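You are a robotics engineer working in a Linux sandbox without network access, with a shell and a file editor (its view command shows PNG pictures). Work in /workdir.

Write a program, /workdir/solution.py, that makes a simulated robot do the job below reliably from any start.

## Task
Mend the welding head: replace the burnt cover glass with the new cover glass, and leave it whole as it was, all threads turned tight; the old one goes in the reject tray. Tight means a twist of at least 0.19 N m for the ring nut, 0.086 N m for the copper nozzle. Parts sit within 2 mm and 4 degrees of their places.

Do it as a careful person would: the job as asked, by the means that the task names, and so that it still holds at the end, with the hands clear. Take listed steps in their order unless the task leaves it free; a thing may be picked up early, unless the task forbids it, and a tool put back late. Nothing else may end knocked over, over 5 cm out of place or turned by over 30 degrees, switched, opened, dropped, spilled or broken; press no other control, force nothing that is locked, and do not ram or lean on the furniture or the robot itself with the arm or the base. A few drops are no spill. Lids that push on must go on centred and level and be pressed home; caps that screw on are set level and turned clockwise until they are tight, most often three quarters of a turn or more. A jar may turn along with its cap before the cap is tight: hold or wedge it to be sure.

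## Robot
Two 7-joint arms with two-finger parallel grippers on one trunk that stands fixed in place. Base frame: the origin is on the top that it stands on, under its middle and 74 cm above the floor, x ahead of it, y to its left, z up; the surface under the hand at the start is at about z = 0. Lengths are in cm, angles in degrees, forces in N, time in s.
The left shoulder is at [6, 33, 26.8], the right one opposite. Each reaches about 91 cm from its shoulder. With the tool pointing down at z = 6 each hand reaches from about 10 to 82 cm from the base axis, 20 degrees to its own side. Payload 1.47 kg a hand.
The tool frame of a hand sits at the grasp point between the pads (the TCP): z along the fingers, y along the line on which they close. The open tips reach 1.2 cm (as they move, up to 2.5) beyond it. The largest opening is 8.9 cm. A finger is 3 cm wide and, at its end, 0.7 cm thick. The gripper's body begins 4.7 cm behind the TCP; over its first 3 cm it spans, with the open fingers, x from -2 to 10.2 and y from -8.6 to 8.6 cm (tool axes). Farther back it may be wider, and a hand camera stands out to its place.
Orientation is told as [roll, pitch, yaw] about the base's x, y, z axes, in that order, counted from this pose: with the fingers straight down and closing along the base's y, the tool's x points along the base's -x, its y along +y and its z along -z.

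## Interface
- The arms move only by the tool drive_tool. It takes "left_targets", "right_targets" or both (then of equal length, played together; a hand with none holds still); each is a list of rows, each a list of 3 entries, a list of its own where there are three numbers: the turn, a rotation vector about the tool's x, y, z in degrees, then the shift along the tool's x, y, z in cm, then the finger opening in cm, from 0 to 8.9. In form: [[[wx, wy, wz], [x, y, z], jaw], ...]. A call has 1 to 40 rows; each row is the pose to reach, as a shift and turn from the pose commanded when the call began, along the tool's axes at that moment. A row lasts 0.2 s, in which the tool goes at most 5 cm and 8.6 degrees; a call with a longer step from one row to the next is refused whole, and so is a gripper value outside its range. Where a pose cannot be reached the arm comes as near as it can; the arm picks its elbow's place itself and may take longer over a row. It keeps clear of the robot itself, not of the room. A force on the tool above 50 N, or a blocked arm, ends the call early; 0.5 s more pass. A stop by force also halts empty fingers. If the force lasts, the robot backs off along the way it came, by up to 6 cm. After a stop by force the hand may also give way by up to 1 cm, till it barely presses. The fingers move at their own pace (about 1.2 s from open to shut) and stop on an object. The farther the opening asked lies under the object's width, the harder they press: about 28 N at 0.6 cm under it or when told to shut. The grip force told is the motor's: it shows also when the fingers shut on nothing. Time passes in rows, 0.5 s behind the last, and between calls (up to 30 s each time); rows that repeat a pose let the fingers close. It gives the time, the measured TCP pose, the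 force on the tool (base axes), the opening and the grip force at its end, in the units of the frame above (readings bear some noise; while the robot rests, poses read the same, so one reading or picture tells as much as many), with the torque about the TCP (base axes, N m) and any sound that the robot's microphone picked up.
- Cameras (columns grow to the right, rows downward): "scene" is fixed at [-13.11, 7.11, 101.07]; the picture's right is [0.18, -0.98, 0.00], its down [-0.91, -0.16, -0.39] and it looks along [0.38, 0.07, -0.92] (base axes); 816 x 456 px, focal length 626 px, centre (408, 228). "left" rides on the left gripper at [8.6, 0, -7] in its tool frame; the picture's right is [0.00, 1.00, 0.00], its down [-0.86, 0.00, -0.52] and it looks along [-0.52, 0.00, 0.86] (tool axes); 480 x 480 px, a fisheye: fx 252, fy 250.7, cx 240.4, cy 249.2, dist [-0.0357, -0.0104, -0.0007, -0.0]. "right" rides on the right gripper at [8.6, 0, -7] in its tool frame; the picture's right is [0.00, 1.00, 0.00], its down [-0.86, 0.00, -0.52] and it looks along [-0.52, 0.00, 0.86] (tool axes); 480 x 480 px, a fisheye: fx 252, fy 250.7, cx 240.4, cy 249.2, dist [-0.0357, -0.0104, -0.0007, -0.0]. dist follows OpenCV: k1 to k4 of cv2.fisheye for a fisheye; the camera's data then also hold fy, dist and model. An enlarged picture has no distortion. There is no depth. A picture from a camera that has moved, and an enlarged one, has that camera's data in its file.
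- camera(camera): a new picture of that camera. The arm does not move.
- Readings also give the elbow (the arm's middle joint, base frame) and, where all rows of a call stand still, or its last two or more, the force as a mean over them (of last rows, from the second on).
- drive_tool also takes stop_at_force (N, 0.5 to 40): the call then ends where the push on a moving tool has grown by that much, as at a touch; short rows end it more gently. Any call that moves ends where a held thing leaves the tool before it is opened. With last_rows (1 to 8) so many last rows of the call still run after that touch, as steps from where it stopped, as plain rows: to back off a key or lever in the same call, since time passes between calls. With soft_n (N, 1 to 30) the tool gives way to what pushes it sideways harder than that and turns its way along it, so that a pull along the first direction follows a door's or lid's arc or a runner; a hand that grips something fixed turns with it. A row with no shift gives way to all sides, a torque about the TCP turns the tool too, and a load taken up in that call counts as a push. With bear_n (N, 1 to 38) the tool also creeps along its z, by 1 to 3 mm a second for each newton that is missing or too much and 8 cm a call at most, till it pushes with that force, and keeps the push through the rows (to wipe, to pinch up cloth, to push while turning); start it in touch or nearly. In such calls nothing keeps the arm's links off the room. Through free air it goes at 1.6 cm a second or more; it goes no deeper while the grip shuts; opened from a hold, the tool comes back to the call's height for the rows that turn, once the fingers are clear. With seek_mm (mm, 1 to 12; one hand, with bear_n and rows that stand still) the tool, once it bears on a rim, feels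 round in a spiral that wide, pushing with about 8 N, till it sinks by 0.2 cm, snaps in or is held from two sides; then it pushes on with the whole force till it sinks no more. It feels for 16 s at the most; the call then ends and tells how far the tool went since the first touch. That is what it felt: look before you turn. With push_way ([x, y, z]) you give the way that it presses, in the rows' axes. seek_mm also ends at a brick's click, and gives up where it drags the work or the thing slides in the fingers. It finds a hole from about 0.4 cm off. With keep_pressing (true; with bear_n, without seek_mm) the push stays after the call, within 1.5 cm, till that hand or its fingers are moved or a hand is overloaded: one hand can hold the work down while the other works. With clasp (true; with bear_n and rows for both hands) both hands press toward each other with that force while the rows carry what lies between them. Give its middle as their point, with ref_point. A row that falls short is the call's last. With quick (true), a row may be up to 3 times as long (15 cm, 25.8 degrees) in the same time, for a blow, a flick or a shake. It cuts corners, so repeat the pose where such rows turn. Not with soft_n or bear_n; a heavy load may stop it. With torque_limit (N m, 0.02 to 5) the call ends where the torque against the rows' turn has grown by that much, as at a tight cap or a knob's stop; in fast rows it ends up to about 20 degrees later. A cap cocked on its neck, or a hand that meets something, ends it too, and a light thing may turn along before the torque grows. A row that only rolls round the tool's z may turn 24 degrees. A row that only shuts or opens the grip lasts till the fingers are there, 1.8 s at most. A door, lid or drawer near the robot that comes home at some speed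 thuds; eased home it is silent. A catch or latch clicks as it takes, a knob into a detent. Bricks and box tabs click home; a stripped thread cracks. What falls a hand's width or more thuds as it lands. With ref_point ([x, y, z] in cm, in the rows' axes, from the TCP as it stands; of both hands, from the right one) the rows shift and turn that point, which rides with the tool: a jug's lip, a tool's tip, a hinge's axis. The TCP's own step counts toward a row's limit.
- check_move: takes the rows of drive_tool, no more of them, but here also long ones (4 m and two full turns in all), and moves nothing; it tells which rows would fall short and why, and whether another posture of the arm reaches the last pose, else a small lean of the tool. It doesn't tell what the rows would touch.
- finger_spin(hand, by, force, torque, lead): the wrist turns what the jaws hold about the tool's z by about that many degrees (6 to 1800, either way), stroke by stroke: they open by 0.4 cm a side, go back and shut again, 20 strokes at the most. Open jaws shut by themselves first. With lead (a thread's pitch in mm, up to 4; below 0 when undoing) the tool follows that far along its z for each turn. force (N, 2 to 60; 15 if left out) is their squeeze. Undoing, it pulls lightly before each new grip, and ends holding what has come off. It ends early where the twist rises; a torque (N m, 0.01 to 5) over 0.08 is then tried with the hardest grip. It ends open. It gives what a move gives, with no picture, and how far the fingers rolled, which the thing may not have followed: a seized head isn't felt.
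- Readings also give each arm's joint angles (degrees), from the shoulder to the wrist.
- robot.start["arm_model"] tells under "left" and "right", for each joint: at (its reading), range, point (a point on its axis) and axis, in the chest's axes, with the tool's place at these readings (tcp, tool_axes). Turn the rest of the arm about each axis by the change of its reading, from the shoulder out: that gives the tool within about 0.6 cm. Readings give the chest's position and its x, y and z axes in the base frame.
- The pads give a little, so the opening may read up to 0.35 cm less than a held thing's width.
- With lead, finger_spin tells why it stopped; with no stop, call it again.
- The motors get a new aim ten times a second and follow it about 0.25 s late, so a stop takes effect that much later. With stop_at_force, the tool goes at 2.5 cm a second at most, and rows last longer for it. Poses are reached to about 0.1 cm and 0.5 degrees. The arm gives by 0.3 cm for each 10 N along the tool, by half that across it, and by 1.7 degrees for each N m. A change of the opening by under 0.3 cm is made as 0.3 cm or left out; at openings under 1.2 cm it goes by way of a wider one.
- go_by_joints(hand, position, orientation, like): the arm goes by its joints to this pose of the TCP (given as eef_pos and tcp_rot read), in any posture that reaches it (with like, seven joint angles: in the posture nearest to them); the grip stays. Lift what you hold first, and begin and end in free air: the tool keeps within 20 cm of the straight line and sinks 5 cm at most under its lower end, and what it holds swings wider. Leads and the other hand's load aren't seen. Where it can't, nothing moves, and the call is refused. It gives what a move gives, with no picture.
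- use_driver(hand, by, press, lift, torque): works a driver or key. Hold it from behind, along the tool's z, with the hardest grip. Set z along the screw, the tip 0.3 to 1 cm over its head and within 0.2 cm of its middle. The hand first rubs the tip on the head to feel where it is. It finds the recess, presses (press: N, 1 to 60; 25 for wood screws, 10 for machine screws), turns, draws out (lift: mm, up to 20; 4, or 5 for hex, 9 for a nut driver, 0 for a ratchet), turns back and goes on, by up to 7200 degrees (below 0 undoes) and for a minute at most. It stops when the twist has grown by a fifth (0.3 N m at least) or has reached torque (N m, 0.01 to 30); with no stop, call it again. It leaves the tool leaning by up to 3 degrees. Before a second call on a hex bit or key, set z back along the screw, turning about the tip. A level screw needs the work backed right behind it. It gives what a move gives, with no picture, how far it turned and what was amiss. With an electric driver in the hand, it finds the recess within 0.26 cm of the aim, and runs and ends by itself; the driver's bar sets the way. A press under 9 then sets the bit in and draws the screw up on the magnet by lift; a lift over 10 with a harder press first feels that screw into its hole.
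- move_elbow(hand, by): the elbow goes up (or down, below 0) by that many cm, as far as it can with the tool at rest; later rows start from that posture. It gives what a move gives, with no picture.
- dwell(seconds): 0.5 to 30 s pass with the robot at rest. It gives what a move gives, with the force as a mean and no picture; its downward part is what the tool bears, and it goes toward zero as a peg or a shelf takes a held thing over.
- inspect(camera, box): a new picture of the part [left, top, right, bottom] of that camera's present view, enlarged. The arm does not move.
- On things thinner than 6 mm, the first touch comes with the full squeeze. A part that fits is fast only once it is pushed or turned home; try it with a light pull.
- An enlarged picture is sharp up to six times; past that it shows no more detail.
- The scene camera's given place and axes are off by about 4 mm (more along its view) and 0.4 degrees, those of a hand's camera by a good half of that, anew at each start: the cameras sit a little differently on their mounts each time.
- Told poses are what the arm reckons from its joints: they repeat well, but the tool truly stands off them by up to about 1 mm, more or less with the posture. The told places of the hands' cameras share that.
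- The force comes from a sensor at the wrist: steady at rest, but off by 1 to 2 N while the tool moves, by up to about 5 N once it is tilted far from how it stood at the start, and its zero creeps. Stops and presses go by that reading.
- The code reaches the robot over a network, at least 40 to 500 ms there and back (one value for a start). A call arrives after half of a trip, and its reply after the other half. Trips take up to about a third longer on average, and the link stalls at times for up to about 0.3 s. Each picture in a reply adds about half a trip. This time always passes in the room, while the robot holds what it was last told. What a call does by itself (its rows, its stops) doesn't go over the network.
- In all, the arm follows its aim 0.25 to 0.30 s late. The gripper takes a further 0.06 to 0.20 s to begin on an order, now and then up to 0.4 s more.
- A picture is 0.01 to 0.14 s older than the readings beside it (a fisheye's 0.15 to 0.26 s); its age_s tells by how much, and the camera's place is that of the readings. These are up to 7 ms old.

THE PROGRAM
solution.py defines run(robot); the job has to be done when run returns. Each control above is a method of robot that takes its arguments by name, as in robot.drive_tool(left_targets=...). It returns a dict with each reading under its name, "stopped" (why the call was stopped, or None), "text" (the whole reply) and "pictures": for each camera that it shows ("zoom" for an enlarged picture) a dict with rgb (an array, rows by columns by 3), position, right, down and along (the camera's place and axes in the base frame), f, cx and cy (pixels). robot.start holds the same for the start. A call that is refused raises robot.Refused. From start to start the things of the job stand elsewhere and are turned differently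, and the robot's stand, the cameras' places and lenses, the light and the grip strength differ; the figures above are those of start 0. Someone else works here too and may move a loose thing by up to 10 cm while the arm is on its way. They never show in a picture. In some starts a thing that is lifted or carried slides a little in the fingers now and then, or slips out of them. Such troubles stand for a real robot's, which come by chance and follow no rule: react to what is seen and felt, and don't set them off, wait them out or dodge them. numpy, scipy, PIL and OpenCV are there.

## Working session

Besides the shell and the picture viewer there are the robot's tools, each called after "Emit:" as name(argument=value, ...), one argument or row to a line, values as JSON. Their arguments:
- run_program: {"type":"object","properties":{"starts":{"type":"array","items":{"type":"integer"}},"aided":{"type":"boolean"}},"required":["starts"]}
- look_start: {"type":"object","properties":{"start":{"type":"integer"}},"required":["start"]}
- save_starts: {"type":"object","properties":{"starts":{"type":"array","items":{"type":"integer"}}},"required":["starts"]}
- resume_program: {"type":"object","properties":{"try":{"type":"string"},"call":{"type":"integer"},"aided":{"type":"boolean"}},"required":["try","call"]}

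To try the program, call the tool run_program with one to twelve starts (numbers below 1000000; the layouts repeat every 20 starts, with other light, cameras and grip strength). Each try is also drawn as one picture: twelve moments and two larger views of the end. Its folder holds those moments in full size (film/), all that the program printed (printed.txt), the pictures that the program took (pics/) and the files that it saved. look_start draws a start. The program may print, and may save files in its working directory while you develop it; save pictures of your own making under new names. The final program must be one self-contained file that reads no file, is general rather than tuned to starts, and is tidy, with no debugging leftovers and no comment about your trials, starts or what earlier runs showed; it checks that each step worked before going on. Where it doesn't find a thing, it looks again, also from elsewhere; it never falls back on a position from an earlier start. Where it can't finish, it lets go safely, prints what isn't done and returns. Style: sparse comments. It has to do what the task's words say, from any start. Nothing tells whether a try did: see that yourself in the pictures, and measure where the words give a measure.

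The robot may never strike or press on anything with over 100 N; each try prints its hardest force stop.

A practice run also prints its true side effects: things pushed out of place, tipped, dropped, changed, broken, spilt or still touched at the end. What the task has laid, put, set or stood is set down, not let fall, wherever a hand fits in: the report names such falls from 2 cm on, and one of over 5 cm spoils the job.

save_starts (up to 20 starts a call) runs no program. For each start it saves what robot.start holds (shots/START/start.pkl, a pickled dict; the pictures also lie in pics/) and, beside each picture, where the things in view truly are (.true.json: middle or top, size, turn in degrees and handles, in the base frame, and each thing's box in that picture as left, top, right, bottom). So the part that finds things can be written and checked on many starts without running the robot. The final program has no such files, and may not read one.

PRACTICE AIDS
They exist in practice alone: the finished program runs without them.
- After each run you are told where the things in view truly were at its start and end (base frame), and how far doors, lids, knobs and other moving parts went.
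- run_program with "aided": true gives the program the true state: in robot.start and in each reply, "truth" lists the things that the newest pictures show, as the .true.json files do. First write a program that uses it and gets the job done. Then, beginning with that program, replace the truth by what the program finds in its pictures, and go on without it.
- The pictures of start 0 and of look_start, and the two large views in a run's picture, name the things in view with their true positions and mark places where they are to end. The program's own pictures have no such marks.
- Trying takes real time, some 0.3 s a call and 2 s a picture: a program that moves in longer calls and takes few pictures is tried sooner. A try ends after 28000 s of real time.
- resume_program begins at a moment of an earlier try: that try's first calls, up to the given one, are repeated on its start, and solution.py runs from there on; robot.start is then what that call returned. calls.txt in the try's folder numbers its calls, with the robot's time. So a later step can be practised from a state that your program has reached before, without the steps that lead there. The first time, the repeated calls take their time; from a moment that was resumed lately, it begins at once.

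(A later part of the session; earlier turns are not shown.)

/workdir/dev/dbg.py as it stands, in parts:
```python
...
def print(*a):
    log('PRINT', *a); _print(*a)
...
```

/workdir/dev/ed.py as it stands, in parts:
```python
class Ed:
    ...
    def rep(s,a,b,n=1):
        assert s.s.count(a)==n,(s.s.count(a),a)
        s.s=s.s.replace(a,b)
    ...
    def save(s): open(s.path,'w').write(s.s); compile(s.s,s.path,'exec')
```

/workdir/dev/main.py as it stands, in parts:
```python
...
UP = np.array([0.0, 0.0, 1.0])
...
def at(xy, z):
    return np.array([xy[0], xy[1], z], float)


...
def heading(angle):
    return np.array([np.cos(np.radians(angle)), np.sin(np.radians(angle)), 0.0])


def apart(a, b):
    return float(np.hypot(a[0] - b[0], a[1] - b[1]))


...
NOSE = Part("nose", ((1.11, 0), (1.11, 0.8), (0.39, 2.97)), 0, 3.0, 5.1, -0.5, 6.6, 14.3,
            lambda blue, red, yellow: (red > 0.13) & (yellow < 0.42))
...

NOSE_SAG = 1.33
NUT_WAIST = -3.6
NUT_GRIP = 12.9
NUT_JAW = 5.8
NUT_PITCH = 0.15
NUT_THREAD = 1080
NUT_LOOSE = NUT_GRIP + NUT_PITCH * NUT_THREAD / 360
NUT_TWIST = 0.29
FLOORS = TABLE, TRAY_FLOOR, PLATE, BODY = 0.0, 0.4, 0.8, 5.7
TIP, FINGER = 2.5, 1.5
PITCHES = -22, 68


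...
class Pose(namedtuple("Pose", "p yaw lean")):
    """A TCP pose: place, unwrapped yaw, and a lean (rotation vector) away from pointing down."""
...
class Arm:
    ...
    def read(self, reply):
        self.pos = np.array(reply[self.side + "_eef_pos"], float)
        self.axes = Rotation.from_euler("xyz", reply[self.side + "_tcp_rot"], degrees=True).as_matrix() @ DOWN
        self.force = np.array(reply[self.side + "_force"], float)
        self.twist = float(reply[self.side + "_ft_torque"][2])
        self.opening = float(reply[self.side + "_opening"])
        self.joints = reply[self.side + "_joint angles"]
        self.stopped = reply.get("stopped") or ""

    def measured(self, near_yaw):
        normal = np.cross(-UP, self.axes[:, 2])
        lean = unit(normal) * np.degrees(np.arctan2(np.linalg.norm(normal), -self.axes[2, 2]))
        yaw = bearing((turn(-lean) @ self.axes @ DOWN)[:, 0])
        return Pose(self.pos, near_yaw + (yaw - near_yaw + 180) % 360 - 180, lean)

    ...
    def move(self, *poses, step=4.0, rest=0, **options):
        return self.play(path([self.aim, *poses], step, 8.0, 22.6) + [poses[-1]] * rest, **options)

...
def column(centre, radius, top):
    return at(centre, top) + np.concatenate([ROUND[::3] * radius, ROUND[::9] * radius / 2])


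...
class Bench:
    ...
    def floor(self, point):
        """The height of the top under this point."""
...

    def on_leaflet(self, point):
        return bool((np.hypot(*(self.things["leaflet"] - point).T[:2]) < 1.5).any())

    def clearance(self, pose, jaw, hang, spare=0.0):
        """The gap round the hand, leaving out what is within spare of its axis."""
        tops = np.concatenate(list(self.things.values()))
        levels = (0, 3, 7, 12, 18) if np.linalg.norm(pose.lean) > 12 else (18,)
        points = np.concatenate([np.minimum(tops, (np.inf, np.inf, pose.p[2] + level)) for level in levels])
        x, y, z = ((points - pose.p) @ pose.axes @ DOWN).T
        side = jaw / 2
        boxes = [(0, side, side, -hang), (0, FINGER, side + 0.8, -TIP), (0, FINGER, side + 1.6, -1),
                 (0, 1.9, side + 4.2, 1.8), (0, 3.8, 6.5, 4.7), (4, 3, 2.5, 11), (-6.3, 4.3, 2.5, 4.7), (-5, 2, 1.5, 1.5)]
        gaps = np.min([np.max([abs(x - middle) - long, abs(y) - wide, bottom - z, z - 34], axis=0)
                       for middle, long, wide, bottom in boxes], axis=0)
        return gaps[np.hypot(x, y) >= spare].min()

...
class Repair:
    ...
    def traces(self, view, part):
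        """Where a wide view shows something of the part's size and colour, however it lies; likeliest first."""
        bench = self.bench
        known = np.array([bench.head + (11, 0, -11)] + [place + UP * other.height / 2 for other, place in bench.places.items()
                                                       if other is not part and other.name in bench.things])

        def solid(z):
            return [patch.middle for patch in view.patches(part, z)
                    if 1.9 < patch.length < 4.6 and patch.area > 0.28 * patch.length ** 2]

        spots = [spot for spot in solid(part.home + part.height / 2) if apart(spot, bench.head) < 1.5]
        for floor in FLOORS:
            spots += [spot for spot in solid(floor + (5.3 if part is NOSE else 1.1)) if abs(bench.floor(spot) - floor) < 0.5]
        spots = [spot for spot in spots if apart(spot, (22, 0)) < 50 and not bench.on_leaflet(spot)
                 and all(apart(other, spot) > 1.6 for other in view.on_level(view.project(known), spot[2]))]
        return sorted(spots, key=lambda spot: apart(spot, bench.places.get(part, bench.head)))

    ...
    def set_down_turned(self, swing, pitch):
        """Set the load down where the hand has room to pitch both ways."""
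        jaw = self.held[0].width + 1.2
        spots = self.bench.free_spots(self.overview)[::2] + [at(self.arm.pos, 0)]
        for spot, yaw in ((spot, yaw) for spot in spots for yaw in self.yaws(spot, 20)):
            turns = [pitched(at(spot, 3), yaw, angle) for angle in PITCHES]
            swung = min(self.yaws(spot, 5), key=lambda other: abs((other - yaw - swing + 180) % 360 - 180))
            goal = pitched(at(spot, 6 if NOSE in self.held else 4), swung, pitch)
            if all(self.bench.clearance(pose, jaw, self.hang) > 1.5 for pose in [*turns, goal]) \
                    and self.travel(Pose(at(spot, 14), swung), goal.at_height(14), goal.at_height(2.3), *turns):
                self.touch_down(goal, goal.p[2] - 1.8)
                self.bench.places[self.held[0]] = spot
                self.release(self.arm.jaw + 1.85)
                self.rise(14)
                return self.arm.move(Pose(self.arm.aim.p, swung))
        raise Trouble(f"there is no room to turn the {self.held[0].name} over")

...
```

Emit:
run_program(
  starts=[100,101,102,103,104,105,106,107,108,109,110,111],
)

```text
start 100: the program ran to its end; ended at 298 s after 212 calls; force stops 0; side effects: none; picture: runs/039_start100/film.png
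truly, at the start (base frame, cm): new cover glass middle [27.6, -2.0, 0.8], turned -42.0 degrees; nose cone middle [22.0, 20.0, 11.4], turned -90.0 degrees; spatter shield middle [22.0, 20.0, 13.9], turned -90.0 degrees; ring nut middle [22.0, 20.0, 9.0], turned -90.0 degrees; copper nozzle middle [22.0, 20.0, 15.8], turned -90.0 degrees; reject tray top [16.8, -1.2, 0.4], turned -73.0 degrees; leaflet middle [44.4, 20.9, 13.3], turned -82.0 degrees; reject tray middle [16.8, -1.2, 1.3], turned -73.0 degrees
truly, at the end (base frame, cm): new cover glass middle [22.0, 20.0, 7.7], turned -46.0 degrees; nose cone middle [22.0, 20.0, 11.4], turned -90.0 degrees; spatter shield middle [22.0, 20.0, 13.9], turned -90.0 degrees; ring nut middle [22.0, 20.0, 9.0], turned -117.0 degrees; copper nozzle middle [22.0, 20.0, 15.8], turned -90.0 degrees; burnt cover glass middle [16.7, -1.0, 1.2], turned -46.0 degrees; reject tray top [16.8, -1.2, 0.4], turned -73.0 degrees; leaflet middle [44.4, 20.9, 13.3], turned -82.0 degrees; reject tray middle [16.8, -1.2, 1.3], turned -73.0 degrees
The cover glass is replaced and the ring nut is tight.

start 101: the program ran to its end; ended at 351 s after 213 calls; force stops 0; side effects: none; picture: runs/039_start101/film.png
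truly, at the start (base frame, cm): new cover glass middle [17.8, -18.8, 0.8], turned 64.0 degrees; nose cone middle [27.0, 10.0, 11.4], turned -90.0 degrees; spatter shield middle [27.0, 10.0, 13.9], turned -90.0 degrees; ring nut middle [27.0, 10.0, 9.0], turned -90.0 degrees; copper nozzle middle [27.0, 10.0, 15.8], turned -90.0 degrees; reject tray top [33.3, -10.6, 0.4], turned -154.0 degrees; leaflet middle [53.9, 11.2, 13.3], turned -97.0 degrees; reject tray middle [33.3, -10.6, 1.3], turned -154.0 degrees
truly, at the end (base frame, cm): new cover glass middle [27.0, 10.0, 7.7], turned 65.0 degrees; nose cone middle [27.0, 10.0, 11.4], turned -90.0 degrees; spatter shield middle [27.0, 10.0, 13.9], turned -90.0 degrees; ring nut middle [27.0, 10.0, 9.0], turned -117.0 degrees; copper nozzle middle [27.0, 10.0, 15.8], turned -90.0 degrees; burnt cover glass middle [33.3, -10.6, 1.2], turned -76.0 degrees; reject tray top [33.3, -10.6, 0.4], turned -154.0 degrees; leaflet middle [53.9, 11.2, 13.3], turned -97.0 degrees; reject tray middle [33.3, -10.6, 1.3], turned -154.0 degrees
The cover glass is replaced and the ring nut is tight.

start 102: the program ran to its end; ended at 290 s after 228 calls; force stops 0; side effects: none; picture: runs/039_start102/film.png
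truly, at the start (base frame, cm): new cover glass middle [12.1, 0.9, 0.8], turned 85.0 degrees; nose cone middle [27.0, 25.0, 11.4], turned -90.0 degrees; spatter shield middle [27.0, 25.0, 13.9], turned -90.0 degrees; ring nut middle [27.0, 25.0, 9.0], turned -90.0 degrees; copper nozzle middle [27.0, 25.0, 15.8], turned -90.0 degrees; reject tray top [21.6, 7.5, 0.4], turned -84.0 degrees; leaflet middle [51.1, 30.2, 13.3], turned -71.0 degrees; reject tray middle [21.6, 7.5, 1.3], turned -84.0 degrees
truly, at the end (base frame, cm): new cover glass middle [27.0, 25.0, 7.7], turned -95.0 degrees; nose cone middle [27.0, 24.9, 11.4], turned -92.0 degrees; spatter shield middle [27.0, 24.9, 13.9], turned -92.0 degrees; ring nut middle [27.0, 25.0, 9.0], turned -116.0 degrees; copper nozzle middle [27.0, 24.9, 15.8], turned -92.0 degrees; burnt cover glass middle [21.7, 7.5, 1.2], turned -91.0 degrees; reject tray top [21.6, 7.5, 0.4], turned -84.0 degrees; leaflet middle [51.1, 30.2, 13.3], turned -71.0 degrees; reject tray middle [21.6, 7.5, 1.3], turned -84.0 degrees
Trying again: the nose slipped out of the fingers
The cover glass is replaced and the ring nut is tight.

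start 103: the program ran to its end; ended at 292 s after 217 calls; force stops 0; side effects: none; picture: runs/039_start103/film.png
truly, at the start (base frame, cm): new cover glass middle [32.3, -8.3, 0.8], turned -50.0 degrees; nose cone middle [27.0, 10.0, 11.4], turned -90.0 degrees; spatter shield middle [27.0, 10.0, 13.9], turned -90.0 degrees; ring nut middle [27.0, 10.0, 9.0], turned -90.0 degrees; copper nozzle middle [27.0, 10.0, 15.8], turned -90.0 degrees; reject tray top [13.9, 3.6, 0.4], turned 126.0 degrees; leaflet middle [53.7, 14.1, 13.3], turned -103.0 degrees
truly, at the end (base frame, cm): new cover glass middle [27.0, 10.0, 7.7], turned -7.0 degrees; nose cone middle [27.0, 10.0, 11.4], turned -90.0 degrees; spatter shield middle [27.0, 10.0, 13.9], turned -90.0 degrees; ring nut middle [27.0, 10.0, 9.0], turned -119.0 degrees; copper nozzle middle [27.0, 10.0, 15.8], turned -90.0 degrees; burnt cover glass middle [14.1, 3.5, 1.2], turned 120.0 degrees; reject tray top [13.9, 3.6, 0.4], turned 126.0 degrees; reject tray middle [13.9, 3.6, 1.3], turned 126.0 degrees; leaflet middle [53.7, 14.1, 13.3], turned -103.0 degrees
The cover glass is replaced and the ring nut is tight.

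start 104: the program ran to its end; ended at 286 s after 213 calls; force stops 0; side effects: none; picture: runs/039_start104/film.png
truly, at the start (base frame, cm): new cover glass middle [18.9, 13.5, 0.8], turned -150.0 degrees; nose cone middle [27.0, 25.0, 11.4], turned -90.0 degrees; spatter shield middle [27.0, 25.0, 13.9], turned -90.0 degrees; ring nut middle [27.0, 25.0, 9.0], turned -90.0 degrees; copper nozzle middle [27.0, 25.0, 15.8], turned -90.0 degrees; reject tray top [24.5, -0.7, 0.4], turned -75.0 degrees; reject tray middle [24.5, -0.7, 1.3], turned -75.0 degrees; leaflet middle [54.4, 28.8, 13.3], turned -94.0 degrees
truly, at the end (base frame, cm): new cover glass middle [27.0, 25.0, 7.7], turned -150.0 degrees; nose cone middle [27.1, 25.0, 11.4], turned -108.0 degrees; spatter shield middle [27.1, 25.0, 13.9], turned -108.0 degrees; ring nut middle [27.0, 25.0, 9.0], turned -131.0 degrees; copper nozzle middle [27.1, 25.0, 15.8], turned -108.0 degrees; burnt cover glass middle [24.4, -0.6, 1.2], turned -101.0 degrees; reject tray top [24.5, -0.7, 0.4], turned -75.0 degrees; leaflet middle [54.4, 28.8, 13.3], turned -94.0 degrees; reject tray middle [24.5, -0.7, 1.3], turned -75.0 degrees
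The cover glass is replaced and the ring nut is tight.

start 105: the program ran to its end; ended at 305 s after 218 calls; force stops 0; side effects: none; picture: runs/039_start105/film.png
truly, at the start (base frame, cm): new cover glass middle [24.7, -6.4, 0.8], turned 96.0 degrees; nose cone middle [27.0, 10.0, 11.4], turned -90.0 degrees; spatter shield middle [27.0, 10.0, 13.9], turned -90.0 degrees; ring nut middle [27.0, 10.0, 9.0], turned -90.0 degrees; copper nozzle middle [27.0, 10.0, 15.8], turned -90.0 degrees; reject tray top [26.4, -18.7, 0.4], turned -56.0 degrees; leaflet middle [52.1, 14.0, 13.3], turned -74.0 degrees; reject tray middle [26.4, -18.7, 1.3], turned -56.0 degrees
truly, at the end (base frame, cm): new cover glass middle [27.0, 10.0, 7.7], turned 98.0 degrees; nose cone middle [27.0, 10.0, 11.4], turned -90.0 degrees; spatter shield middle [27.0, 10.0, 13.9], turned -90.0 degrees; ring nut middle [27.0, 10.0, 9.0], turned -116.0 degrees; copper nozzle middle [27.0, 10.0, 15.8], turned -90.0 degrees; burnt cover glass middle [26.5, -18.6, 1.2], turned -90.0 degrees; reject tray top [26.4, -18.6, 0.4], turned -56.0 degrees; leaflet middle [52.1, 14.0, 13.3], turned -74.0 degrees; reject tray middle [26.4, -18.6, 1.3], turned -56.0 degrees
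The cover glass is replaced and the ring nut is tight.

start 106: the program ran to its end; ended at 351 s after 219 calls; force stops 0; side effects: none; picture: runs/039_start106/film.png
truly, at the start (base frame, cm): new cover glass middle [32.1, -13.7, 0.8], turned -53.0 degrees; nose cone middle [27.0, 10.0, 11.4], turned -90.0 degrees; spatter shield middle [27.0, 10.0, 13.9], turned -90.0 degrees; ring nut middle [27.0, 10.0, 9.0], turned -90.0 degrees; copper nozzle middle [27.0, 10.0, 15.8], turned -90.0 degrees; reject tray top [17.9, -12.1, 0.4], turned -80.0 degrees; leaflet middle [51.9, 5.0, 13.3], turned -100.0 degrees; reject tray middle [17.9, -12.1, 1.3], turned -80.0 degrees; bench bin middle [58.0, 52.0, 4.3], turned -90.0 degrees
truly, at the end (base frame, cm): new cover glass middle [27.0, 10.0, 7.7], turned -46.0 degrees; nose cone middle [27.0, 10.0, 11.4], turned -91.0 degrees; spatter shield middle [27.0, 10.0, 13.9], turned -91.0 degrees; ring nut middle [27.0, 10.0, 9.0], turned -118.0 degrees; copper nozzle middle [27.0, 10.0, 15.8], turned -91.0 degrees; burnt cover glass middle [18.0, -12.1, 1.2], turned -91.0 degrees; reject tray top [17.9, -12.0, 0.4], turned -80.0 degrees; leaflet middle [51.9, 5.0, 13.3], turned -100.0 degrees; reject tray middle [17.9, -12.0, 1.3], turned -80.0 degrees
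The cover glass is replaced and the ring nut is tight.

start 107: the program ran to its end; ended at 275 s after 214 calls; force stops 0; side effects: none; picture: runs/039_start107/film.png
truly, at the start (base frame, cm): new cover glass middle [39.8, 0.4, 0.8], turned 147.0 degrees; nose cone middle [32.0, 20.0, 11.4], turned -90.0 degrees; spatter shield middle [32.0, 20.0, 13.9], turned -90.0 degrees; ring nut middle [32.0, 20.0, 9.0], turned -90.0 degrees; copper nozzle middle [32.0, 20.0, 15.8], turned -90.0 degrees; reject tray top [40.9, -13.4, 0.4], turned -86.0 degrees; reject tray middle [40.9, -13.4, 1.3], turned -86.0 degrees; leaflet middle [62.2, 27.5, 13.3], turned -87.0 degrees
truly, at the end (base frame, cm): new cover glass middle [32.0, 20.0, 7.7], turned 148.0 degrees; nose cone middle [32.0, 20.0, 11.4], turned -106.0 degrees; spatter shield middle [32.0, 20.0, 13.9], turned -106.0 degrees; ring nut middle [32.0, 20.0, 9.0], turned -131.0 degrees; copper nozzle middle [32.0, 20.0, 15.8], turned -106.0 degrees; burnt cover glass middle [40.8, -13.5, 1.2], turned -90.0 degrees; reject tray top [40.9, -13.4, 0.4], turned -86.0 degrees; leaflet middle [62.2, 27.5, 13.3], turned -87.0 degrees
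The cover glass is replaced and the ring nut is tight.

start 108: the program ran to its end; ended at 298 s after 220 calls; force stops 0; side effects: none; picture: runs/039_start108/film.png
truly, at the start (base frame, cm): new cover glass middle [19.5, 7.0, 0.8], turned 64.0 degrees; nose cone middle [27.0, 25.0, 11.4], turned -90.0 degrees; spatter shield middle [27.0, 25.0, 13.9], turned -90.0 degrees; ring nut middle [27.0, 25.0, 9.0], turned -90.0 degrees; copper nozzle middle [27.0, 25.0, 15.8], turned -90.0 degrees; reject tray top [30.7, 2.8, 0.4], turned -36.0 degrees; leaflet middle [52.9, 18.0, 13.3], turned -99.0 degrees; reject tray middle [30.7, 2.8, 1.3], turned -36.0 degrees
truly, at the end (base frame, cm): new cover glass middle [27.0, 25.0, 7.7], turned 66.0 degrees; nose cone middle [27.1, 25.0, 11.4], turned -91.0 degrees; spatter shield middle [27.1, 25.0, 13.9], turned -91.0 degrees; ring nut middle [27.0, 25.0, 9.0], turned -119.0 degrees; copper nozzle middle [27.1, 25.0, 15.8], turned -91.0 degrees; burnt cover glass middle [30.7, 3.0, 1.2], turned -90.0 degrees; reject tray top [30.8, 2.9, 0.4], turned -36.0 degrees; leaflet middle [52.9, 18.0, 13.3], turned -99.0 degrees; reject tray middle [30.8, 2.9, 1.3], turned -36.0 degrees
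The cover glass is replaced and the ring nut is tight.

start 109: the program ran to its end; ended at 277 s after 216 calls; force stops 0; side effects: none; picture: runs/039_start109/film.png
truly, at the start (base frame, cm): new cover glass middle [33.5, -9.4, 0.8], turned 35.0 degrees; nose cone middle [27.0, 10.0, 11.4], turned -90.0 degrees; spatter shield middle [27.0, 10.0, 13.9], turned -90.0 degrees; ring nut middle [27.0, 10.0, 9.0], turned -90.0 degrees; copper nozzle middle [27.0, 10.0, 15.8], turned -90.0 degrees; reject tray top [17.1, -13.3, 0.4], turned -123.0 degrees; leaflet middle [53.3, -2.3, 13.3], turned -86.0 degrees
truly, at the end (base frame, cm): new cover glass middle [27.0, 10.0, 7.7], turned 45.0 degrees; nose cone middle [27.0, 10.0, 11.4], turned -90.0 degrees; spatter shield middle [27.0, 10.0, 13.9], turned -90.0 degrees; ring nut middle [27.0, 10.0, 9.0], turned -119.0 degrees; copper nozzle middle [27.0, 10.0, 15.8], turned -90.0 degrees; burnt cover glass middle [17.3, -13.5, 1.2], turned -89.0 degrees; reject tray top [17.1, -13.3, 0.4], turned -123.0 degrees; leaflet middle [53.3, -2.3, 13.3], turned -86.0 degrees; reject tray middle [17.1, -13.3, 1.3], turned -123.0 degrees
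The cover glass is replaced and the ring nut is tight.

start 110: the program ran to its end; ended at 327 s after 256 calls; force stops 0; side effects: none; picture: runs/039_start110/film.png
truly, at the start (base frame, cm): new cover glass middle [29.9, -11.0, 0.8], turned -23.0 degrees; nose cone middle [22.0, 10.0, 11.4], turned -90.0 degrees; spatter shield middle [22.0, 10.0, 13.9], turned -90.0 degrees; ring nut middle [22.0, 10.0, 9.0], turned -90.0 degrees; copper nozzle middle [22.0, 10.0, 15.8], turned -90.0 degrees; reject tray top [13.7, -17.8, 0.4], turned -72.0 degrees; leaflet middle [48.5, 17.2, 13.3], turned -103.0 degrees; bench bin middle [53.0, 52.0, 4.3], turned -90.0 degrees
truly, at the end (base frame, cm): new cover glass middle [22.0, 10.0, 7.7], turned -17.0 degrees; nose cone middle [22.0, 10.0, 11.4], turned -90.0 degrees; spatter shield middle [22.0, 10.0, 13.9], turned -90.0 degrees; ring nut middle [22.0, 10.0, 9.0], turned -118.0 degrees; copper nozzle middle [22.0, 10.0, 15.8], turned -90.0 degrees; burnt cover glass middle [13.9, -17.8, 1.2], turned -90.0 degrees; reject tray top [13.7, -17.8, 0.4], turned -72.0 degrees; leaflet middle [48.5, 17.2, 13.3], turned -103.0 degrees; reject tray middle [13.7, -17.8, 1.3], turned -72.0 degrees
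The cover glass is replaced and the ring nut is tight.

start 111: the program ran to its end; ended at 392 s after 219 calls; force stops 0; side effects: none; picture: runs/039_start111/film.png
truly, at the start (base frame, cm): new cover glass middle [29.4, -2.0, 0.8], turned 177.0 degrees; nose cone middle [27.0, 10.0, 11.4], turned -90.0 degrees; spatter shield middle [27.0, 10.0, 13.9], turned -90.0 degrees; ring nut middle [27.0, 10.0, 9.0], turned -90.0 degrees; copper nozzle middle [27.0, 10.0, 15.8], turned -90.0 degrees; reject tray top [17.9, -12.7, 0.4], turned 73.0 degrees; leaflet middle [51.3, 10.5, 13.3], turned -102.0 degrees
truly, at the end (base frame, cm): new cover glass middle [27.0, 10.0, 7.7], turned -133.0 degrees; nose cone middle [27.0, 9.9, 11.4], turned -90.0 degrees; spatter shield middle [27.0, 9.9, 13.9], turned -90.0 degrees; ring nut middle [27.0, 10.0, 9.0], turned -115.0 degrees; copper nozzle middle [27.0, 9.9, 15.8], turned -90.0 degrees; burnt cover glass middle [18.0, -12.5, 1.2], turned -91.0 degrees; reject tray top [17.9, -12.7, 0.4], turned 73.0 degrees; leaflet middle [51.3, 10.5, 13.3], turned -102.0 degrees; reject tray middle [17.9, -12.7, 1.3], turned 73.0 degrees
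The cover glass is replaced and the ring nut is tight.
```

```bash
cd /workdir && ls shots | head -30; python3 - <<'E'
import json,glob,pickle,numpy as np
for n in range(20):
    things={}
    for f in glob.glob(f'shots/{n}/pics/*.true.json')+glob.glob(f'shots/{n}/*.true.json'):
        d=json.load(open(f))
        d=d if isinstance(d,list) else d.get('things',d)
        for t in d:
            things.setdefault(t.get('name'),t)
    s=pickle.load(open(f'shots/{n}/start.pkl','rb'))
    def p(k):
        t=things.get(k)
        if not t: return None
        v=t.get('middle') or t.get('top')
        return [round(x,1) for x in v[:2]]
    print(n,'head',p('copper nozzle'),'glass',p('new cover glass'),'tray',p('reject tray'),'leaf',p('leaflet'),[k for k in things if k not in('copper nozzle','new cover glass','reject tray','leaflet','nose cone','spatter shield','ring nut')], 'L',np.round(s['left_eef_pos']),'R',np.round(s['right_eef_pos']),np.round(s['right_joint angles']))
E
```

```text
0
1
10
11
12
13
14
15
16
17
18
19
2
3
4
5
6
7
8
9Traceback (most recent call last):
  File "<stdin>", line 15, in <module>
  File "<stdin>", line 14, in p
TypeError: 'NoneType' object is not subscriptable
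```

View /workdir/runs/039_start104/film.png

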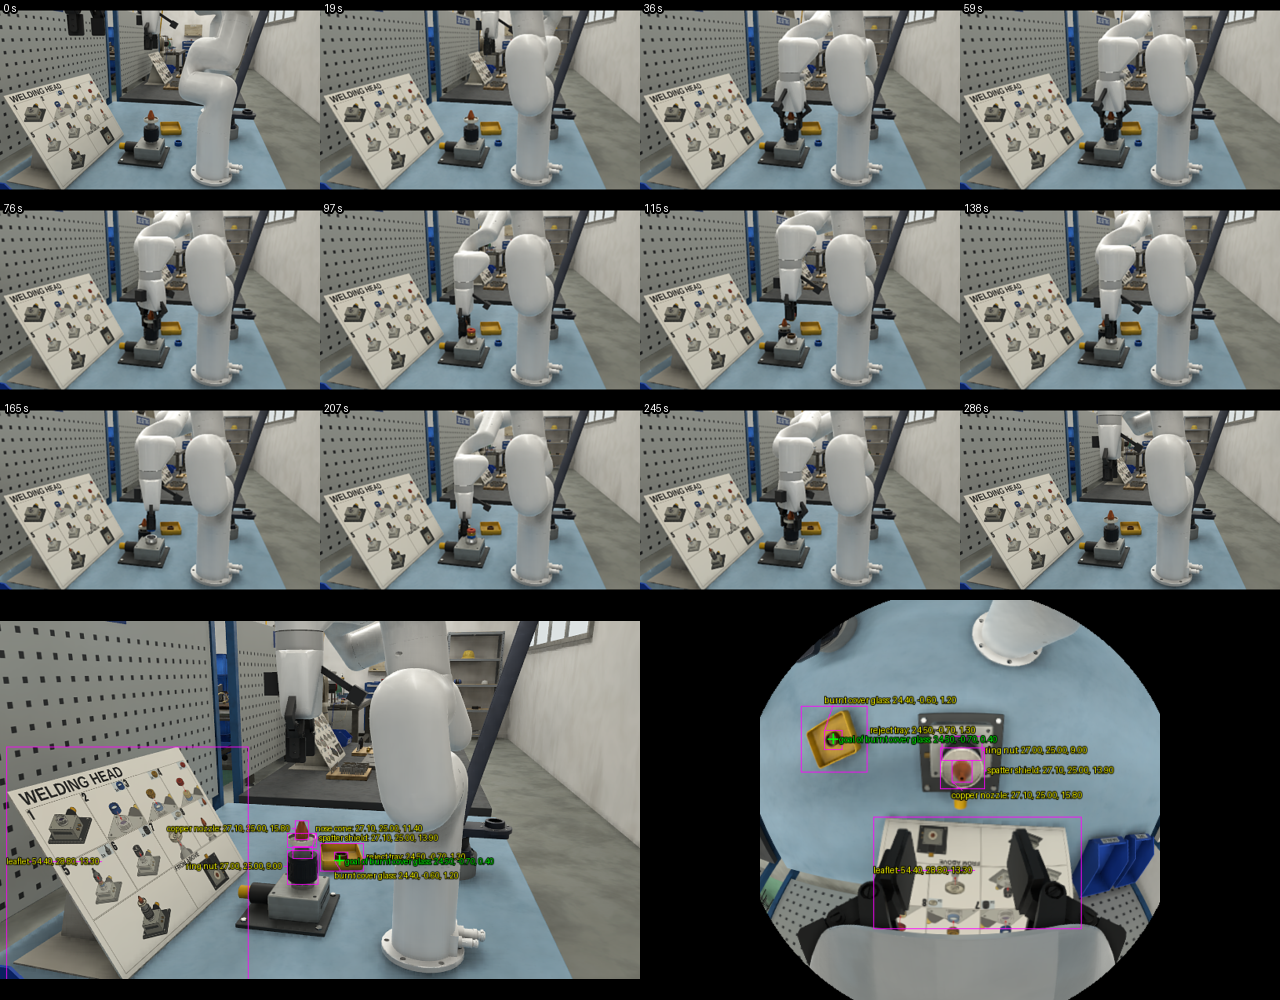

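```bash
cd /workdir && ls shots/0 shots/0/pics; head -c 600 shots/0/pics/*scene*.true.json; python3 - <<'E'
import json,glob,pickle,numpy as np
for n in range(20):
    things={}
    for f in glob.glob(f'shots/{n}/pics/*.true.json')+glob.glob(f'shots/{n}/*.true.json'):
        d=json.load(open(f))
        d=d if isinstance(d,list) else d.get('things',d)
        for t in d:
            things.setdefault(t.get('name'),t)
    s=pickle.load(open(f'shots/{n}/start.pkl','rb'))
    def p(k):
        t=things.get(k)
        if not t: return None
        for v in t.values():
            if isinstance(v,list) and len(v)==3: return [round(x) for x in v[:2]]
    print(n,'head',p('copper nozzle'),'glass',p('new cover glass'),'tray',p('reject tray'),'leaf',p('leaflet'), 'L',np.round(s['left_eef_pos']),np.round(s['left_joint angles']),'R',np.round(s['right_eef_pos']),np.round(s['right_joint angles']))
E
```

```text
shots/0:
pics
start.pkl

shots/0/pics:
000_left.json
000_left.png
000_left.true.json
000_right.json
000_right.png
000_right.true.json
000_scene.json
000_scene.png
000_scene.true.json
{"time_s": 0.0, "things": [{"name": "new cover glass", "centre": [27.6, -2.0, 0.8], "size": [3.0, 3.0, 1.6], "yaw": -42.0, "tilt": 0, "foot_top_z": [0.0, 1.6], "box": [491, 235, 510, 254]}, {"name": "nose cone", "centre": [22.0, 20.0, 11.4], "size": [4.2, 4.2, 7.5], "yaw": -90.0, "tilt": 0, "foot_top_z": [7.7, 15.2]}, {"name": "spatter shield", "centre": [22.0, 20.0, 13.9], "size": [5.0, 5.0, 0.9], "yaw": -90.0, "tilt": 0, "foot_top_z": [13.5, 14.4], "box": [346, 206, 380, 239]}, {"name": "ring nut", "centre": [22.0, 20.0, 9.0], "size": [5.2, 5.2, 4.5], "yaw": -90.0, "tilt": 0, "foot_top_z": [0 head [22, 20] glass [28, -2] tray [17, -1] leaf [44, 21] L [37. 52. 37.] [-55. -23.  18. 114.   7.  87.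 141.] R [32.  4. 41.] [  49.   -4.    6.   91.    0.   92. -125.]
1 head [27, 10] glass [18, -19] tray [33, -11] leaf [54, 11] L [39. 25. 38.] [  77.  -41.  -40.  116.  -25.   97. -139.] R [ 38. -10.  39.] [  52.  -16.  -13.  107.   -4.   88. -141.]
2 head [27, 25] glass [12, 1] tray [22, 8] leaf [51, 30] L [36. 41. 33.] [-40. -35.  18. 130.  10.  84. 154.] R [39.  5. 36.] [  45.    5.    4.   89.   -0.   86. -131.]
3 head [27, 10] glass [32, -8] tray [14, 4] leaf [54, 14] L [33. 21. 41.] [  67.  -38.  -26.  116.  -16.   99. -136.] R [39. -3. 43.] [  38.   -3.    4.   86.    0.   96. -138.]
4 head [27, 25] glass [19, 14] tray [24, -1] leaf [54, 29] L [35. 47. 39.] [-46. -31.  14. 118.   7.  92. 146.] R [39.  0. 42.] [  41.    1.    4.   84.   -0.   95. -135.]
5 head [27, 10] glass [25, -6] tray [26, -19] leaf [52, 14] L [33. 21. 43.] [  63.  -35.  -23.  111.  -14.  101. -139.] R [ 38. -10.  42.] [  48.  -14.  -10.  100.   -2.   94. -142.]
6 head [27, 10] glass [32, -14] tray [18, -12] leaf [52, 5] L [38. 26. 43.] [  76.  -39.  -38.  107.  -24.  104. -141.] R [ 37. -12.  41.] [  56.  -19.  -17.  106.   -6.   92. -141.]
7 head [32, 20] glass [40, 0] tray [41, -13] leaf [62, 28] L [34. 31. 36.] [  57.  -48.  -31.  126.  -23.   96. -148.] R [32. -3. 37.] [  44.  -15.    4.  110.    1.   86. -132.]
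8 head [27, 25] glass [20, 7] tray [31, 3] leaf [53, 18] L [34. 52. 34.] [-45. -28.   9. 125.   4.  83. 142.] R [39.  5. 33.] [  45.    5.    4.   94.   -0.   81. -130.]
9 head [27, 10] glass [34, -9] tray [17, -13] leaf [53, -2] L [38. 27. 40.] [  85.  -47.  -41.  112.  -30.  105. -134.] R [ 38. -10.  42.] [  48.  -14.  -10.  100.   -3.   95. -142.]
10 head [22, 10] glass [30, -11] tray [14, -18] leaf [48, 17] L [34. 20. 39.] [  68.  -37.  -27.  118.  -16.   96. -136.] R [38. -9. 43.] [  41.  -11.   -4.   95.   -1.   96. -142.]
11 head [27, 10] glass [29, -2] tray [18, -13] leaf [51, 10] L [39. 25. 36.] [  77.  -40.  -42.  118.  -26.   94. -139.] R [38. -9. 35.] [  45.  -15.   -7.  112.   -2.   83. -142.]
12 head [27, 25] glass [17, 16] tray [30, 4] leaf [53, 21] L [37. 53. 38.] [-40. -21.   5. 113.   2.  88. 145.] R [32.  2. 43.] [  47.   -5.    6.   88.    0.   96. -127.]
13 head [27, 20] glass [23, 10] tray [32, -1] leaf [51, 12] L [44. 47. 40.] [-59. -16.  33. 102.   8.  91. 153.] R [39.  6. 35.] [  46.    6.    4.   90.   -0.   84. -129.]
14 head [12, 20] glass [5, 10] tray [13, 0] leaf [38, 18] L [19. 71. 36.] [-93. -16.  18. 110.   5.  85. 104.] R [32.  4. 42.] [  50.   -3.    4.   88.    0.   95. -125.]
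15 head [27, 10] glass [15, -9] tray [30, -10] leaf [57, 9] L [32. 23. 42.] [  67.  -42.  -25.  116.  -17.  103. -136.] R [38. -9. 43.] [  44.  -12.   -6.   97.   -1.   95. -142.]
16 head [32, 15] glass [16, -11] tray [37, -4] leaf [59, 12] L [35. 30. 36.] [  56.  -44.  -31.  125.  -21.   95. -149.] R [39. -6. 34.] [  36.  -10.    4.  110.    1.   80. -141.]
17 head [22, 20] glass [18, 5] tray [24, -9] leaf [44, 30] L [31. 34. 42.] [  73.  -57.  -32.  116.  -29.  114. -138.] R [46.  1. 36.] [  29.   11.   12.   82.   -2.   88. -138.]
18 head [17, 20] glass [4, -8] tray [28, -10] leaf [41, 27] L [40. 43. 35.] [-53. -28.  28. 120.  12.  85. 151.] R [32.  3. 40.] [  50.   -5.    4.   95.    0.   90. -126.]
19 head [32, 20] glass [37, -3] tray [39, -13] leaf [55, 23] L [35. 30. 35.] [  55.  -45.  -31.  128.  -21.   92. -149.] R [46. -5. 35.] [  28.    2.    7.   95.   -0.   83. -145.]
```

```bash
cd /workdir && for n in 229 440 504 515 550 631 640 994; do sed -n "${n}p" dev/main.py; done; python3 - <<'E'
import re,ast
src=open('dev/main.py').read()
t=ast.parse(src)
names=set()
for n in ast.walk(t):
    if isinstance(n,(ast.FunctionDef,ast.ClassDef)): names.add(n.name)
    if isinstance(n,ast.Attribute) and isinstance(n.ctx,ast.Store): names.add(n.attr)
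    if isinstance(n,ast.Name) and isinstance(n.ctx,ast.Store): names.add(n.id)
    if isinstance(n,ast.alias): names.add((n.asname or n.name).split('.')[0])
for k in sorted(names):
    c=len(re.findall(r'\b'+k+r'\b',src))
    if c<2: print('once',k)
print([m for m in re.findall(r'\.force\b',src)])
E
cat dev/ed.py; cat dev/dbg.py
```

```text
            swung = self.move(*(Pose(at(centre, 42) + reach * heading(angle), 0) for angle, reach in zip(angles, reaches)))
        self.things[part.name] = np.concatenate([column(end, part.width / 2, end[2] + bulge) for end in ends[2 * (bulge < 0.3):]])
                 (0, 1.9, side + 4.2, 1.8), (0, 3.8, 6.5, 4.7), (4, 3, 2.5, 11), (-6.3, 4.3, 2.5, 4.7), (-5, 2, 1.5, 1.5)]
                crowding = sum(max(0, (5 if name in ("head", "tray") else 12) - np.hypot(*(points - spot).T[:2]).min()) ** 2
            routes += [[rise, drop, goal]] + [[rise, Pose(hub, start.yaw), Pose(hub, goal.yaw), drop, goal] for hub in hubs]
        known = np.array([bench.head + (11, 0, -11)] + [place + UP * other.height / 2 for other, place in bench.places.items()
            spots += [spot for spot in solid(floor + (5.3 if part is NOSE else 1.1)) if abs(bench.floor(spot) - floor) < 0.5]
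                ends = [(abs(rest), 180 * (rest < 0), (pitch + tilt - rest + 180) % 360 - 180) for rest in (0, 90, -90, 180)]
once force
['.force']
class Ed:
    def __init__(s,path='/workdir/dev/main.py'): s.path=path; s.s=open(path).read()
    def rep(s,a,b,n=1):
        assert s.s.count(a)==n,(s.s.count(a),a)
        s.s=s.s.replace(a,b)
    def between(s,a,b,new):
        i=s.s.index(a); j=s.s.index(b,i); s.s=s.s[:i]+new+s.s[j:]
    def save(s): open(s.path,'w').write(s.s); compile(s.s,s.path,'exec')


# ================================================================ dev logging
import pickle, time as _time
_LOG = open('log.txt', 'w'); _STATE = {'truth': {}, 'clock': 0, 'n': 0}; _SHOTS = []
def log(*a):
    _LOG.write(" ".join(map(str, a)) + "\n"); _LOG.flush()
def _fmt(v):
    if isinstance(v, Part): return v.name
    if isinstance(v, View): return 'view'
    if isinstance(v, Match): return f'Match({np.round(v.foot,2)}, lean {np.round(v.lean[:2],1)}, misfit {v.misfit:.3f})'
    if isinstance(v, Pose): return f'Pose({np.round(v.p,2)},{v.yaw:.0f})'
    if isinstance(v, np.ndarray): return str(np.round(v, 2))
    if isinstance(v, (tuple, list)): return '(' + ', '.join(_fmt(x) for x in v[:8]) + ')'
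    if isinstance(v, float): return f'{v:.2f}'
    return getattr(v,'__name__',str(v)[:60])
class _Spy:
    def __init__(s, robot): s._r = robot; s.start = robot.start; s.Refused = robot.Refused; s._see(robot.start)
    def _see(s, r):
        _STATE['clock'] = r.get('clock', _STATE['clock'])
        for t in r.get('truth') or []:
            if 'centre' in t and t['name'] not in ('leaflet', 'bench bin'):
                new = (t['centre'], t['tilt'], t['yaw']); old = _STATE['truth'].get(t['name'])
                if old is None or np.abs(np.subtract(old[0], new[0])).max() > 0.01 or old[1] != new[1] or (t['name'] == 'ring nut' and old[2] != new[2] and _STATE.get('fine')):
                    log('        *', t['name'], t['centre'], 'tilt', t['tilt'], 'yaw', t['yaw']); _STATE['truth'][t['name']] = new
    def __getattr__(s, name):
        def call(**kw):
            _STATE['n'] += 1
            r = getattr(s._r, name)(**kw); k = 'left' if 'left_targets' in kw else 'right'
            ex = ' / '.join(l for l in r['text'].split('\n') if not l.startswith(('left_', 'right_', 'chest', 'clock', 'head pan', 'truth')) and 'joints allow' not in l)
            if name == 'drive_tool':
                log(f"    [{_STATE['n']}] t={r['clock']} n={len(kw[k+'_targets'])} p={r[k+'_eef_pos']} rpy={r[k+'_tcp_rot']} F={r[k+'_force']} T={r[k+'_ft_torque'][2]} o={r[k+'_opening']} g={r[k+'_grasp_force']} J={[round(j) for j in r[k+'_joint angles']]}", ex[:170])
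            elif name == 'check_move':
                if 'fall short' in r['text']: log(f"    [{_STATE['n']}] check:", ex[:150])
            else:
                log(f"    [{_STATE['n']}] {name}", ex[:60] + str(r.get('left_joint angles')) if name not in ('camera', 'inspect') else '')
            s._see(r)
            return r
        return call
def _wrap(cls, name, enter=True):
    f = getattr(cls, name)
    def g(self, *a, **k):
        if enter: log(f'> {name}', _fmt(a))
        out = f(self, *a, **k)
        if out is not None: log(f'< {name}', '' if enter else _fmt(a), '=', _fmt(out))
        return out
    setattr(cls, name, g)
for _n, _f in list(vars(Repair).items()):
    if callable(_f) and not _n.startswith('_') and _n not in ('nut_pose', 'views', 'plan', 'screw', 'squeeze', 'regrip_nut', 'rise', 'release', 'run', 'travel', 'over', 'holds', 'check_grip', 'nut_height', 'on_gas', 'standing', 'lift', 'confirm', 'yaws', 'holds_on'):
        _wrap(Repair, _n)
_wrap(Eye, 'calibrate', False)
def _keep(view, **more):
    pic = dict(view.picture, rgb=cv2.imencode('.png', view.picture['rgb'])[1]); job = _STATE['job']
    with open('shots.pkl', 'ab') as f: pickle.dump(dict(pic=pic, call=_STATE['n'], mount=job.eye.mount, balance=job.eye.balance, truth=dict(_STATE['truth']), pos=job.arm.pos, held=[p.name for p in job.held], **more), f)
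def _kept(name):
    f = getattr(Eye, name)
    def g(self, *a):
        v = f(self, *a); _keep(v, kind=name, args=a); return v
    setattr(Eye, name, g)
_kept('wide'); _kept('close')
_stand = Repair.standing
def _logstand(self, view, part):
    out = _stand(self, view, part); log('      standing', part.name, _fmt(out)); return out
Repair.standing = _logstand
_anyhow = fit_anyhow
def fit_anyhow(part, *a):
    out = _anyhow(part, *a); log('      anyhow', part.name, f'{out[0]:.3f}', _fmt(out[1:])); return out
_matches = View.matches
def _logmatches(self, part, z, *a, **k):
    out = _matches(self, part, z, *a, **k)
    if a: log('      matches', part.name, _fmt(out[:1]))
    return out
View.matches = _logmatches
_print = print
def print(*a):
    log('PRINT', *a); _print(*a)
_init = Repair.__init__
def _loginit(self, robot): _STATE['job'] = self; _init(self, robot)
Repair.__init__ = _loginit
_run = run
def run(robot):
    _run(_Spy(robot)); print('t', _STATE['clock'], 'calls', _STATE['n'])
```

```bash
cd /workdir && python3 - <<'E'
exec(open('dev/ed.py').read())
e=Ed()
e.rep("""        self.force = np.array(reply[self.side + "_force"], float)
""","")
e.rep("""            swung = self.move(*(Pose(at(centre, 42) + reach * heading(angle), 0) for angle, reach in zip(angles, reaches)))
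""","""            arc = [Pose(at(centre, 42) + reach * heading(angle), 0) for angle, reach in zip(angles, reaches)]
            swung = self.move(*arc)
""")
e.rep("""        self.things[part.name] = np.concatenate([column(end, part.width / 2, end[2] + bulge) for end in ends[2 * (bulge < 0.3):]])
""","""        ends = ends[-1:] if bulge < 0.3 else ends
        self.things[part.name] = np.concatenate([column(end, part.width / 2, end[2] + bulge) for end in ends])
""")
e.rep("""        boxes = [(0, side, side, -hang), (0, FINGER, side + 0.8, -TIP), (0, FINGER, side + 1.6, -1),
                 (0, 1.9, side + 4.2, 1.8), (0, 3.8, 6.5, 4.7), (4, 3, 2.5, 11), (-6.3, 4.3, 2.5, 4.7), (-5, 2, 1.5, 1.5)]
""","""        # The load, the fingers, the gripper's body and its camera.
        boxes = [(0, side, side, -hang),
                 (0, FINGER, side + 0.8, -TIP), (0, FINGER, side + 1.6, -1), (0, 1.9, side + 4.2, 1.8),
                 (0, 3.8, 6.5, 4.7), (4, 3, 2.5, 11), (-6.3, 4.3, 2.5, 4.7), (-5, 2, 1.5, 1.5)]
""")
e.rep("""                crowding = sum(max(0, (5 if name in ("head", "tray") else 12) - np.hypot(*(points - spot).T[:2]).min()) ** 2
                               for name, points in self.things.items() if len(points))
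""","""                crowding = sum(max(0, (5 if name in ("head", "tray") else 12) - self.distance(name, spot)) ** 2
                               for name in self.things)
""")
e.rep("""    def on_leaflet(self, point):
        return bool((np.hypot(*(self.things["leaflet"] - point).T[:2]) < 1.5).any())
""","""    def distance(self, name, point):
        return np.hypot(*(self.things[name] - point).T[:2]).min(initial=np.inf)
""")
e.rep("not bench.on_leaflet(spot)","bench.distance(\"leaflet\", spot) > 1.5")
e.rep("""            routes += [[rise, drop, goal]] + [[rise, Pose(hub, start.yaw), Pose(hub, goal.yaw), drop, goal] for hub in hubs]
""","""            routes.append([rise, drop, goal])
            routes += [[rise, Pose(hub, start.yaw), Pose(hub, goal.yaw), drop, goal] for hub in hubs]
""")
e.rep("""        known = np.array([bench.head + (11, 0, -11)] + [place + UP * other.height / 2 for other, place in bench.places.items()
                                                       if other is not part and other.name in bench.things])
""","""        known = np.array([bench.head + PLUG] + [place + UP * other.height / 2 for other, place in bench.places.items()
                                                if other is not part and other.name in bench.things])
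""")
e.rep("""            spots += [spot for spot in solid(floor + (5.3 if part is NOSE else 1.1)) if abs(bench.floor(spot) - floor) < 0.5]
""","""            level = floor + (5.3 if part is NOSE else 1.1)
            spots += [spot for spot in solid(level) if abs(bench.floor(spot) - floor) < 0.5]
""")
e.rep("""                ends = [(abs(rest), 180 * (rest < 0), (pitch + tilt - rest + 180) % 360 - 180) for rest in (0, 90, -90, 180)]
""","""                ends = [(abs(rest), 180 * (rest < 0), wrapped(pitch + tilt - rest)) for rest in (0, 90, -90, 180)]
""")
e.rep("near_yaw + (yaw - near_yaw + 180) % 360 - 180","near_yaw + wrapped(yaw - near_yaw)")
e.rep("abs((other - yaw - swing + 180) % 360 - 180)","abs(wrapped(other - yaw - swing))")
e.rep("""def apart(a, b):""","""def wrapped(angle):
    return (angle + 180) % 360 - 180


def apart(a, b):""")
e.rep("""NOSE_SAG = 1.33
NUT_WAIST = -3.6
NUT_GRIP = 12.9
NUT_JAW = 5.8
NUT_PITCH = 0.15
NUT_THREAD = 1080
NUT_LOOSE = NUT_GRIP + NUT_PITCH * NUT_THREAD / 360
NUT_TWIST = 0.29
FLOORS = TABLE, TRAY_FLOOR, PLATE, BODY = 0.0, 0.4, 0.8, 5.7
TIP, FINGER = 2.5, 1.5
PITCHES = -22, 68
""","""NOSE_SAG = 1.33      # the nozzle's foot below its standing place, when the nose hangs in its nut
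NUT_WAIST = -3.6     # the nut's middle, from the nozzle's foot
NUT_GRIP = 12.9      # the TCP's height at the tight nut
NUT_JAW = 5.8
NUT_PITCH = 0.15
NUT_THREAD = 1080
NUT_LOOSE = NUT_GRIP + NUT_PITCH * NUT_THREAD / 360
NUT_TWIST = 0.29
PLUG = 11, 0, -11    # the head's yellow plug, from the nozzle's foot
FLOORS = TABLE, TRAY_FLOOR, PLATE, BODY = 0.0, 0.4, 0.8, 5.7
TIP, FINGER = 2.5, 1.5
PITCHES = -22, 68
""")
e.save()
E
awk 'length>120{print FILENAME":"NR": "length}' dev/main.py; grep -n "NOSE_SAG" dev/main.py; cat runs/039_start102/calls.txt | sed -n 1,400p | awk 'NR>=60 && NR<=100' | cut -c1-150
```

```text
89:NOSE_SAG = 1.33      # the nozzle's foot below its standing place, when the nose hangs in its nut
897:        foot = self.arm.pos + UP * (under - base.grip - (NOSE_SAG if base is NOSE else 0))
60 61.7 s drive_tool
61 63.7 s drive_tool
62 64.7 s drive_tool
63 67.0 s drive_tool
64 68.9 s drive_tool
65 70.9 s drive_tool
66 72.5 s drive_tool
67 74.6 s drive_tool
68 76.3 s drive_tool
69 78.4 s drive_tool
70 80.6 s drive_tool
71 81.8 s drive_tool
72 83.2 s drive_tool
73 83.4 s check_move
74 85.2 s drive_tool
75 85.3 s camera
76 86.3 s drive_tool
77 92.4 s drive_tool
78 94.7 s drive_tool
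79 96.0 s drive_tool
80 97.6 s drive_tool
81 97.7 s check_move
82 98.7 s drive_tool
83 98.8 s inspect
84 100.2 s drive_tool
85 100.3 s check_move
86 102.0 s drive_tool
87 102.0 s inspect
88 103.3 s drive_tool
89 105.4 s drive_tool
90 107.3 s drive_tool
91 108.7 s drive_tool
92 108.9 s check_move
93 110.5 s drive_tool
94 110.6 s camera
95 111.7 s drive_tool
96 115.7 s drive_tool
97 118.2 s drive_tool
98 119.4 s drive_tool
99 120.6 s drive_tool
100 120.7 s check_move
```

View /workdir/runs/039_start102/film.png

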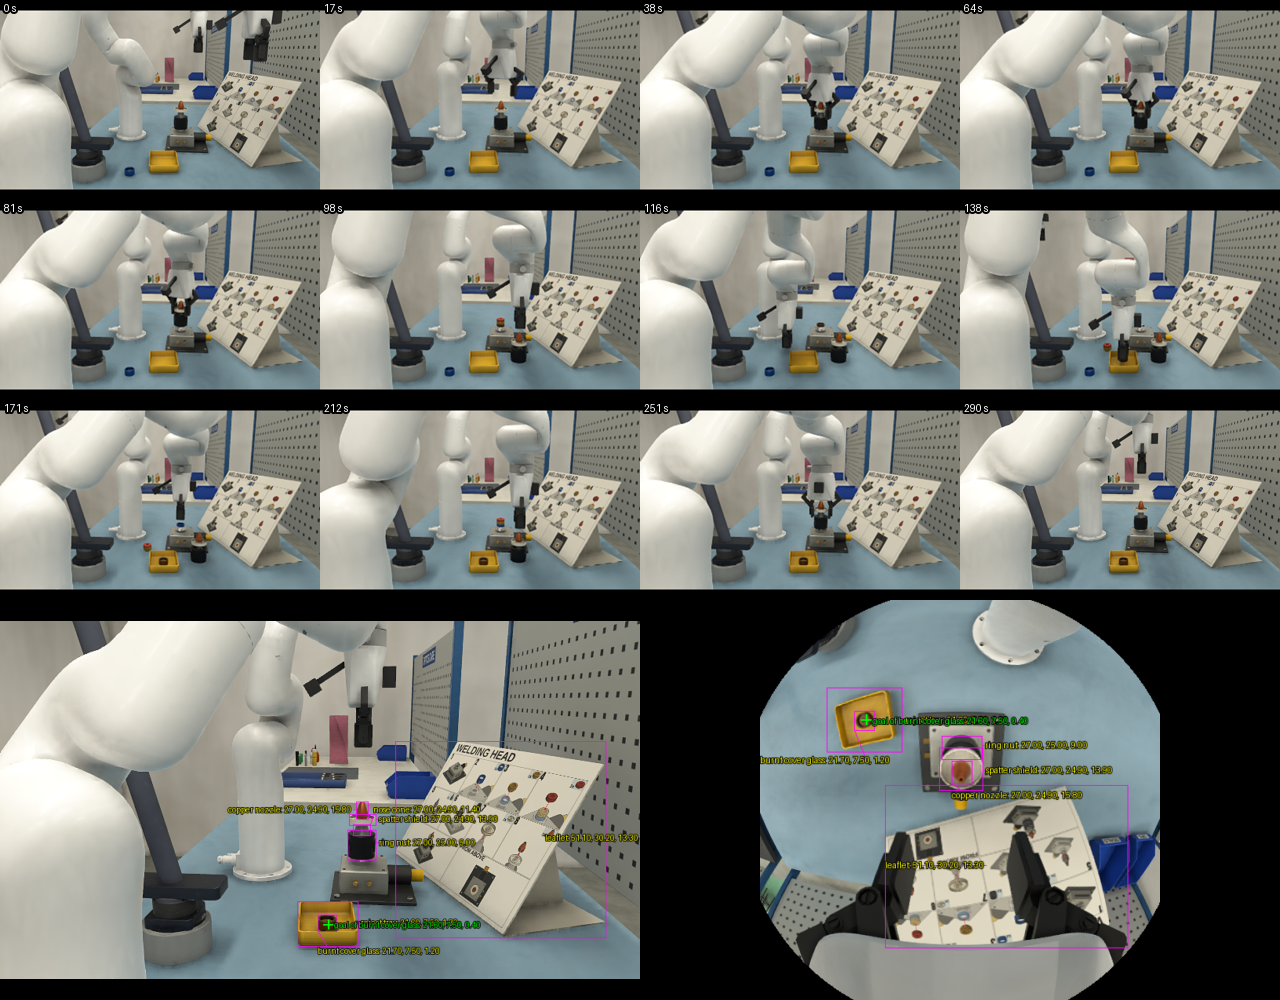

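```bash
cd /workdir && python3 -m py_compile dev/main.py && rm -rf dev/__pycache__ && cp dev/main.py solution.py
```

```text
(no output)
```

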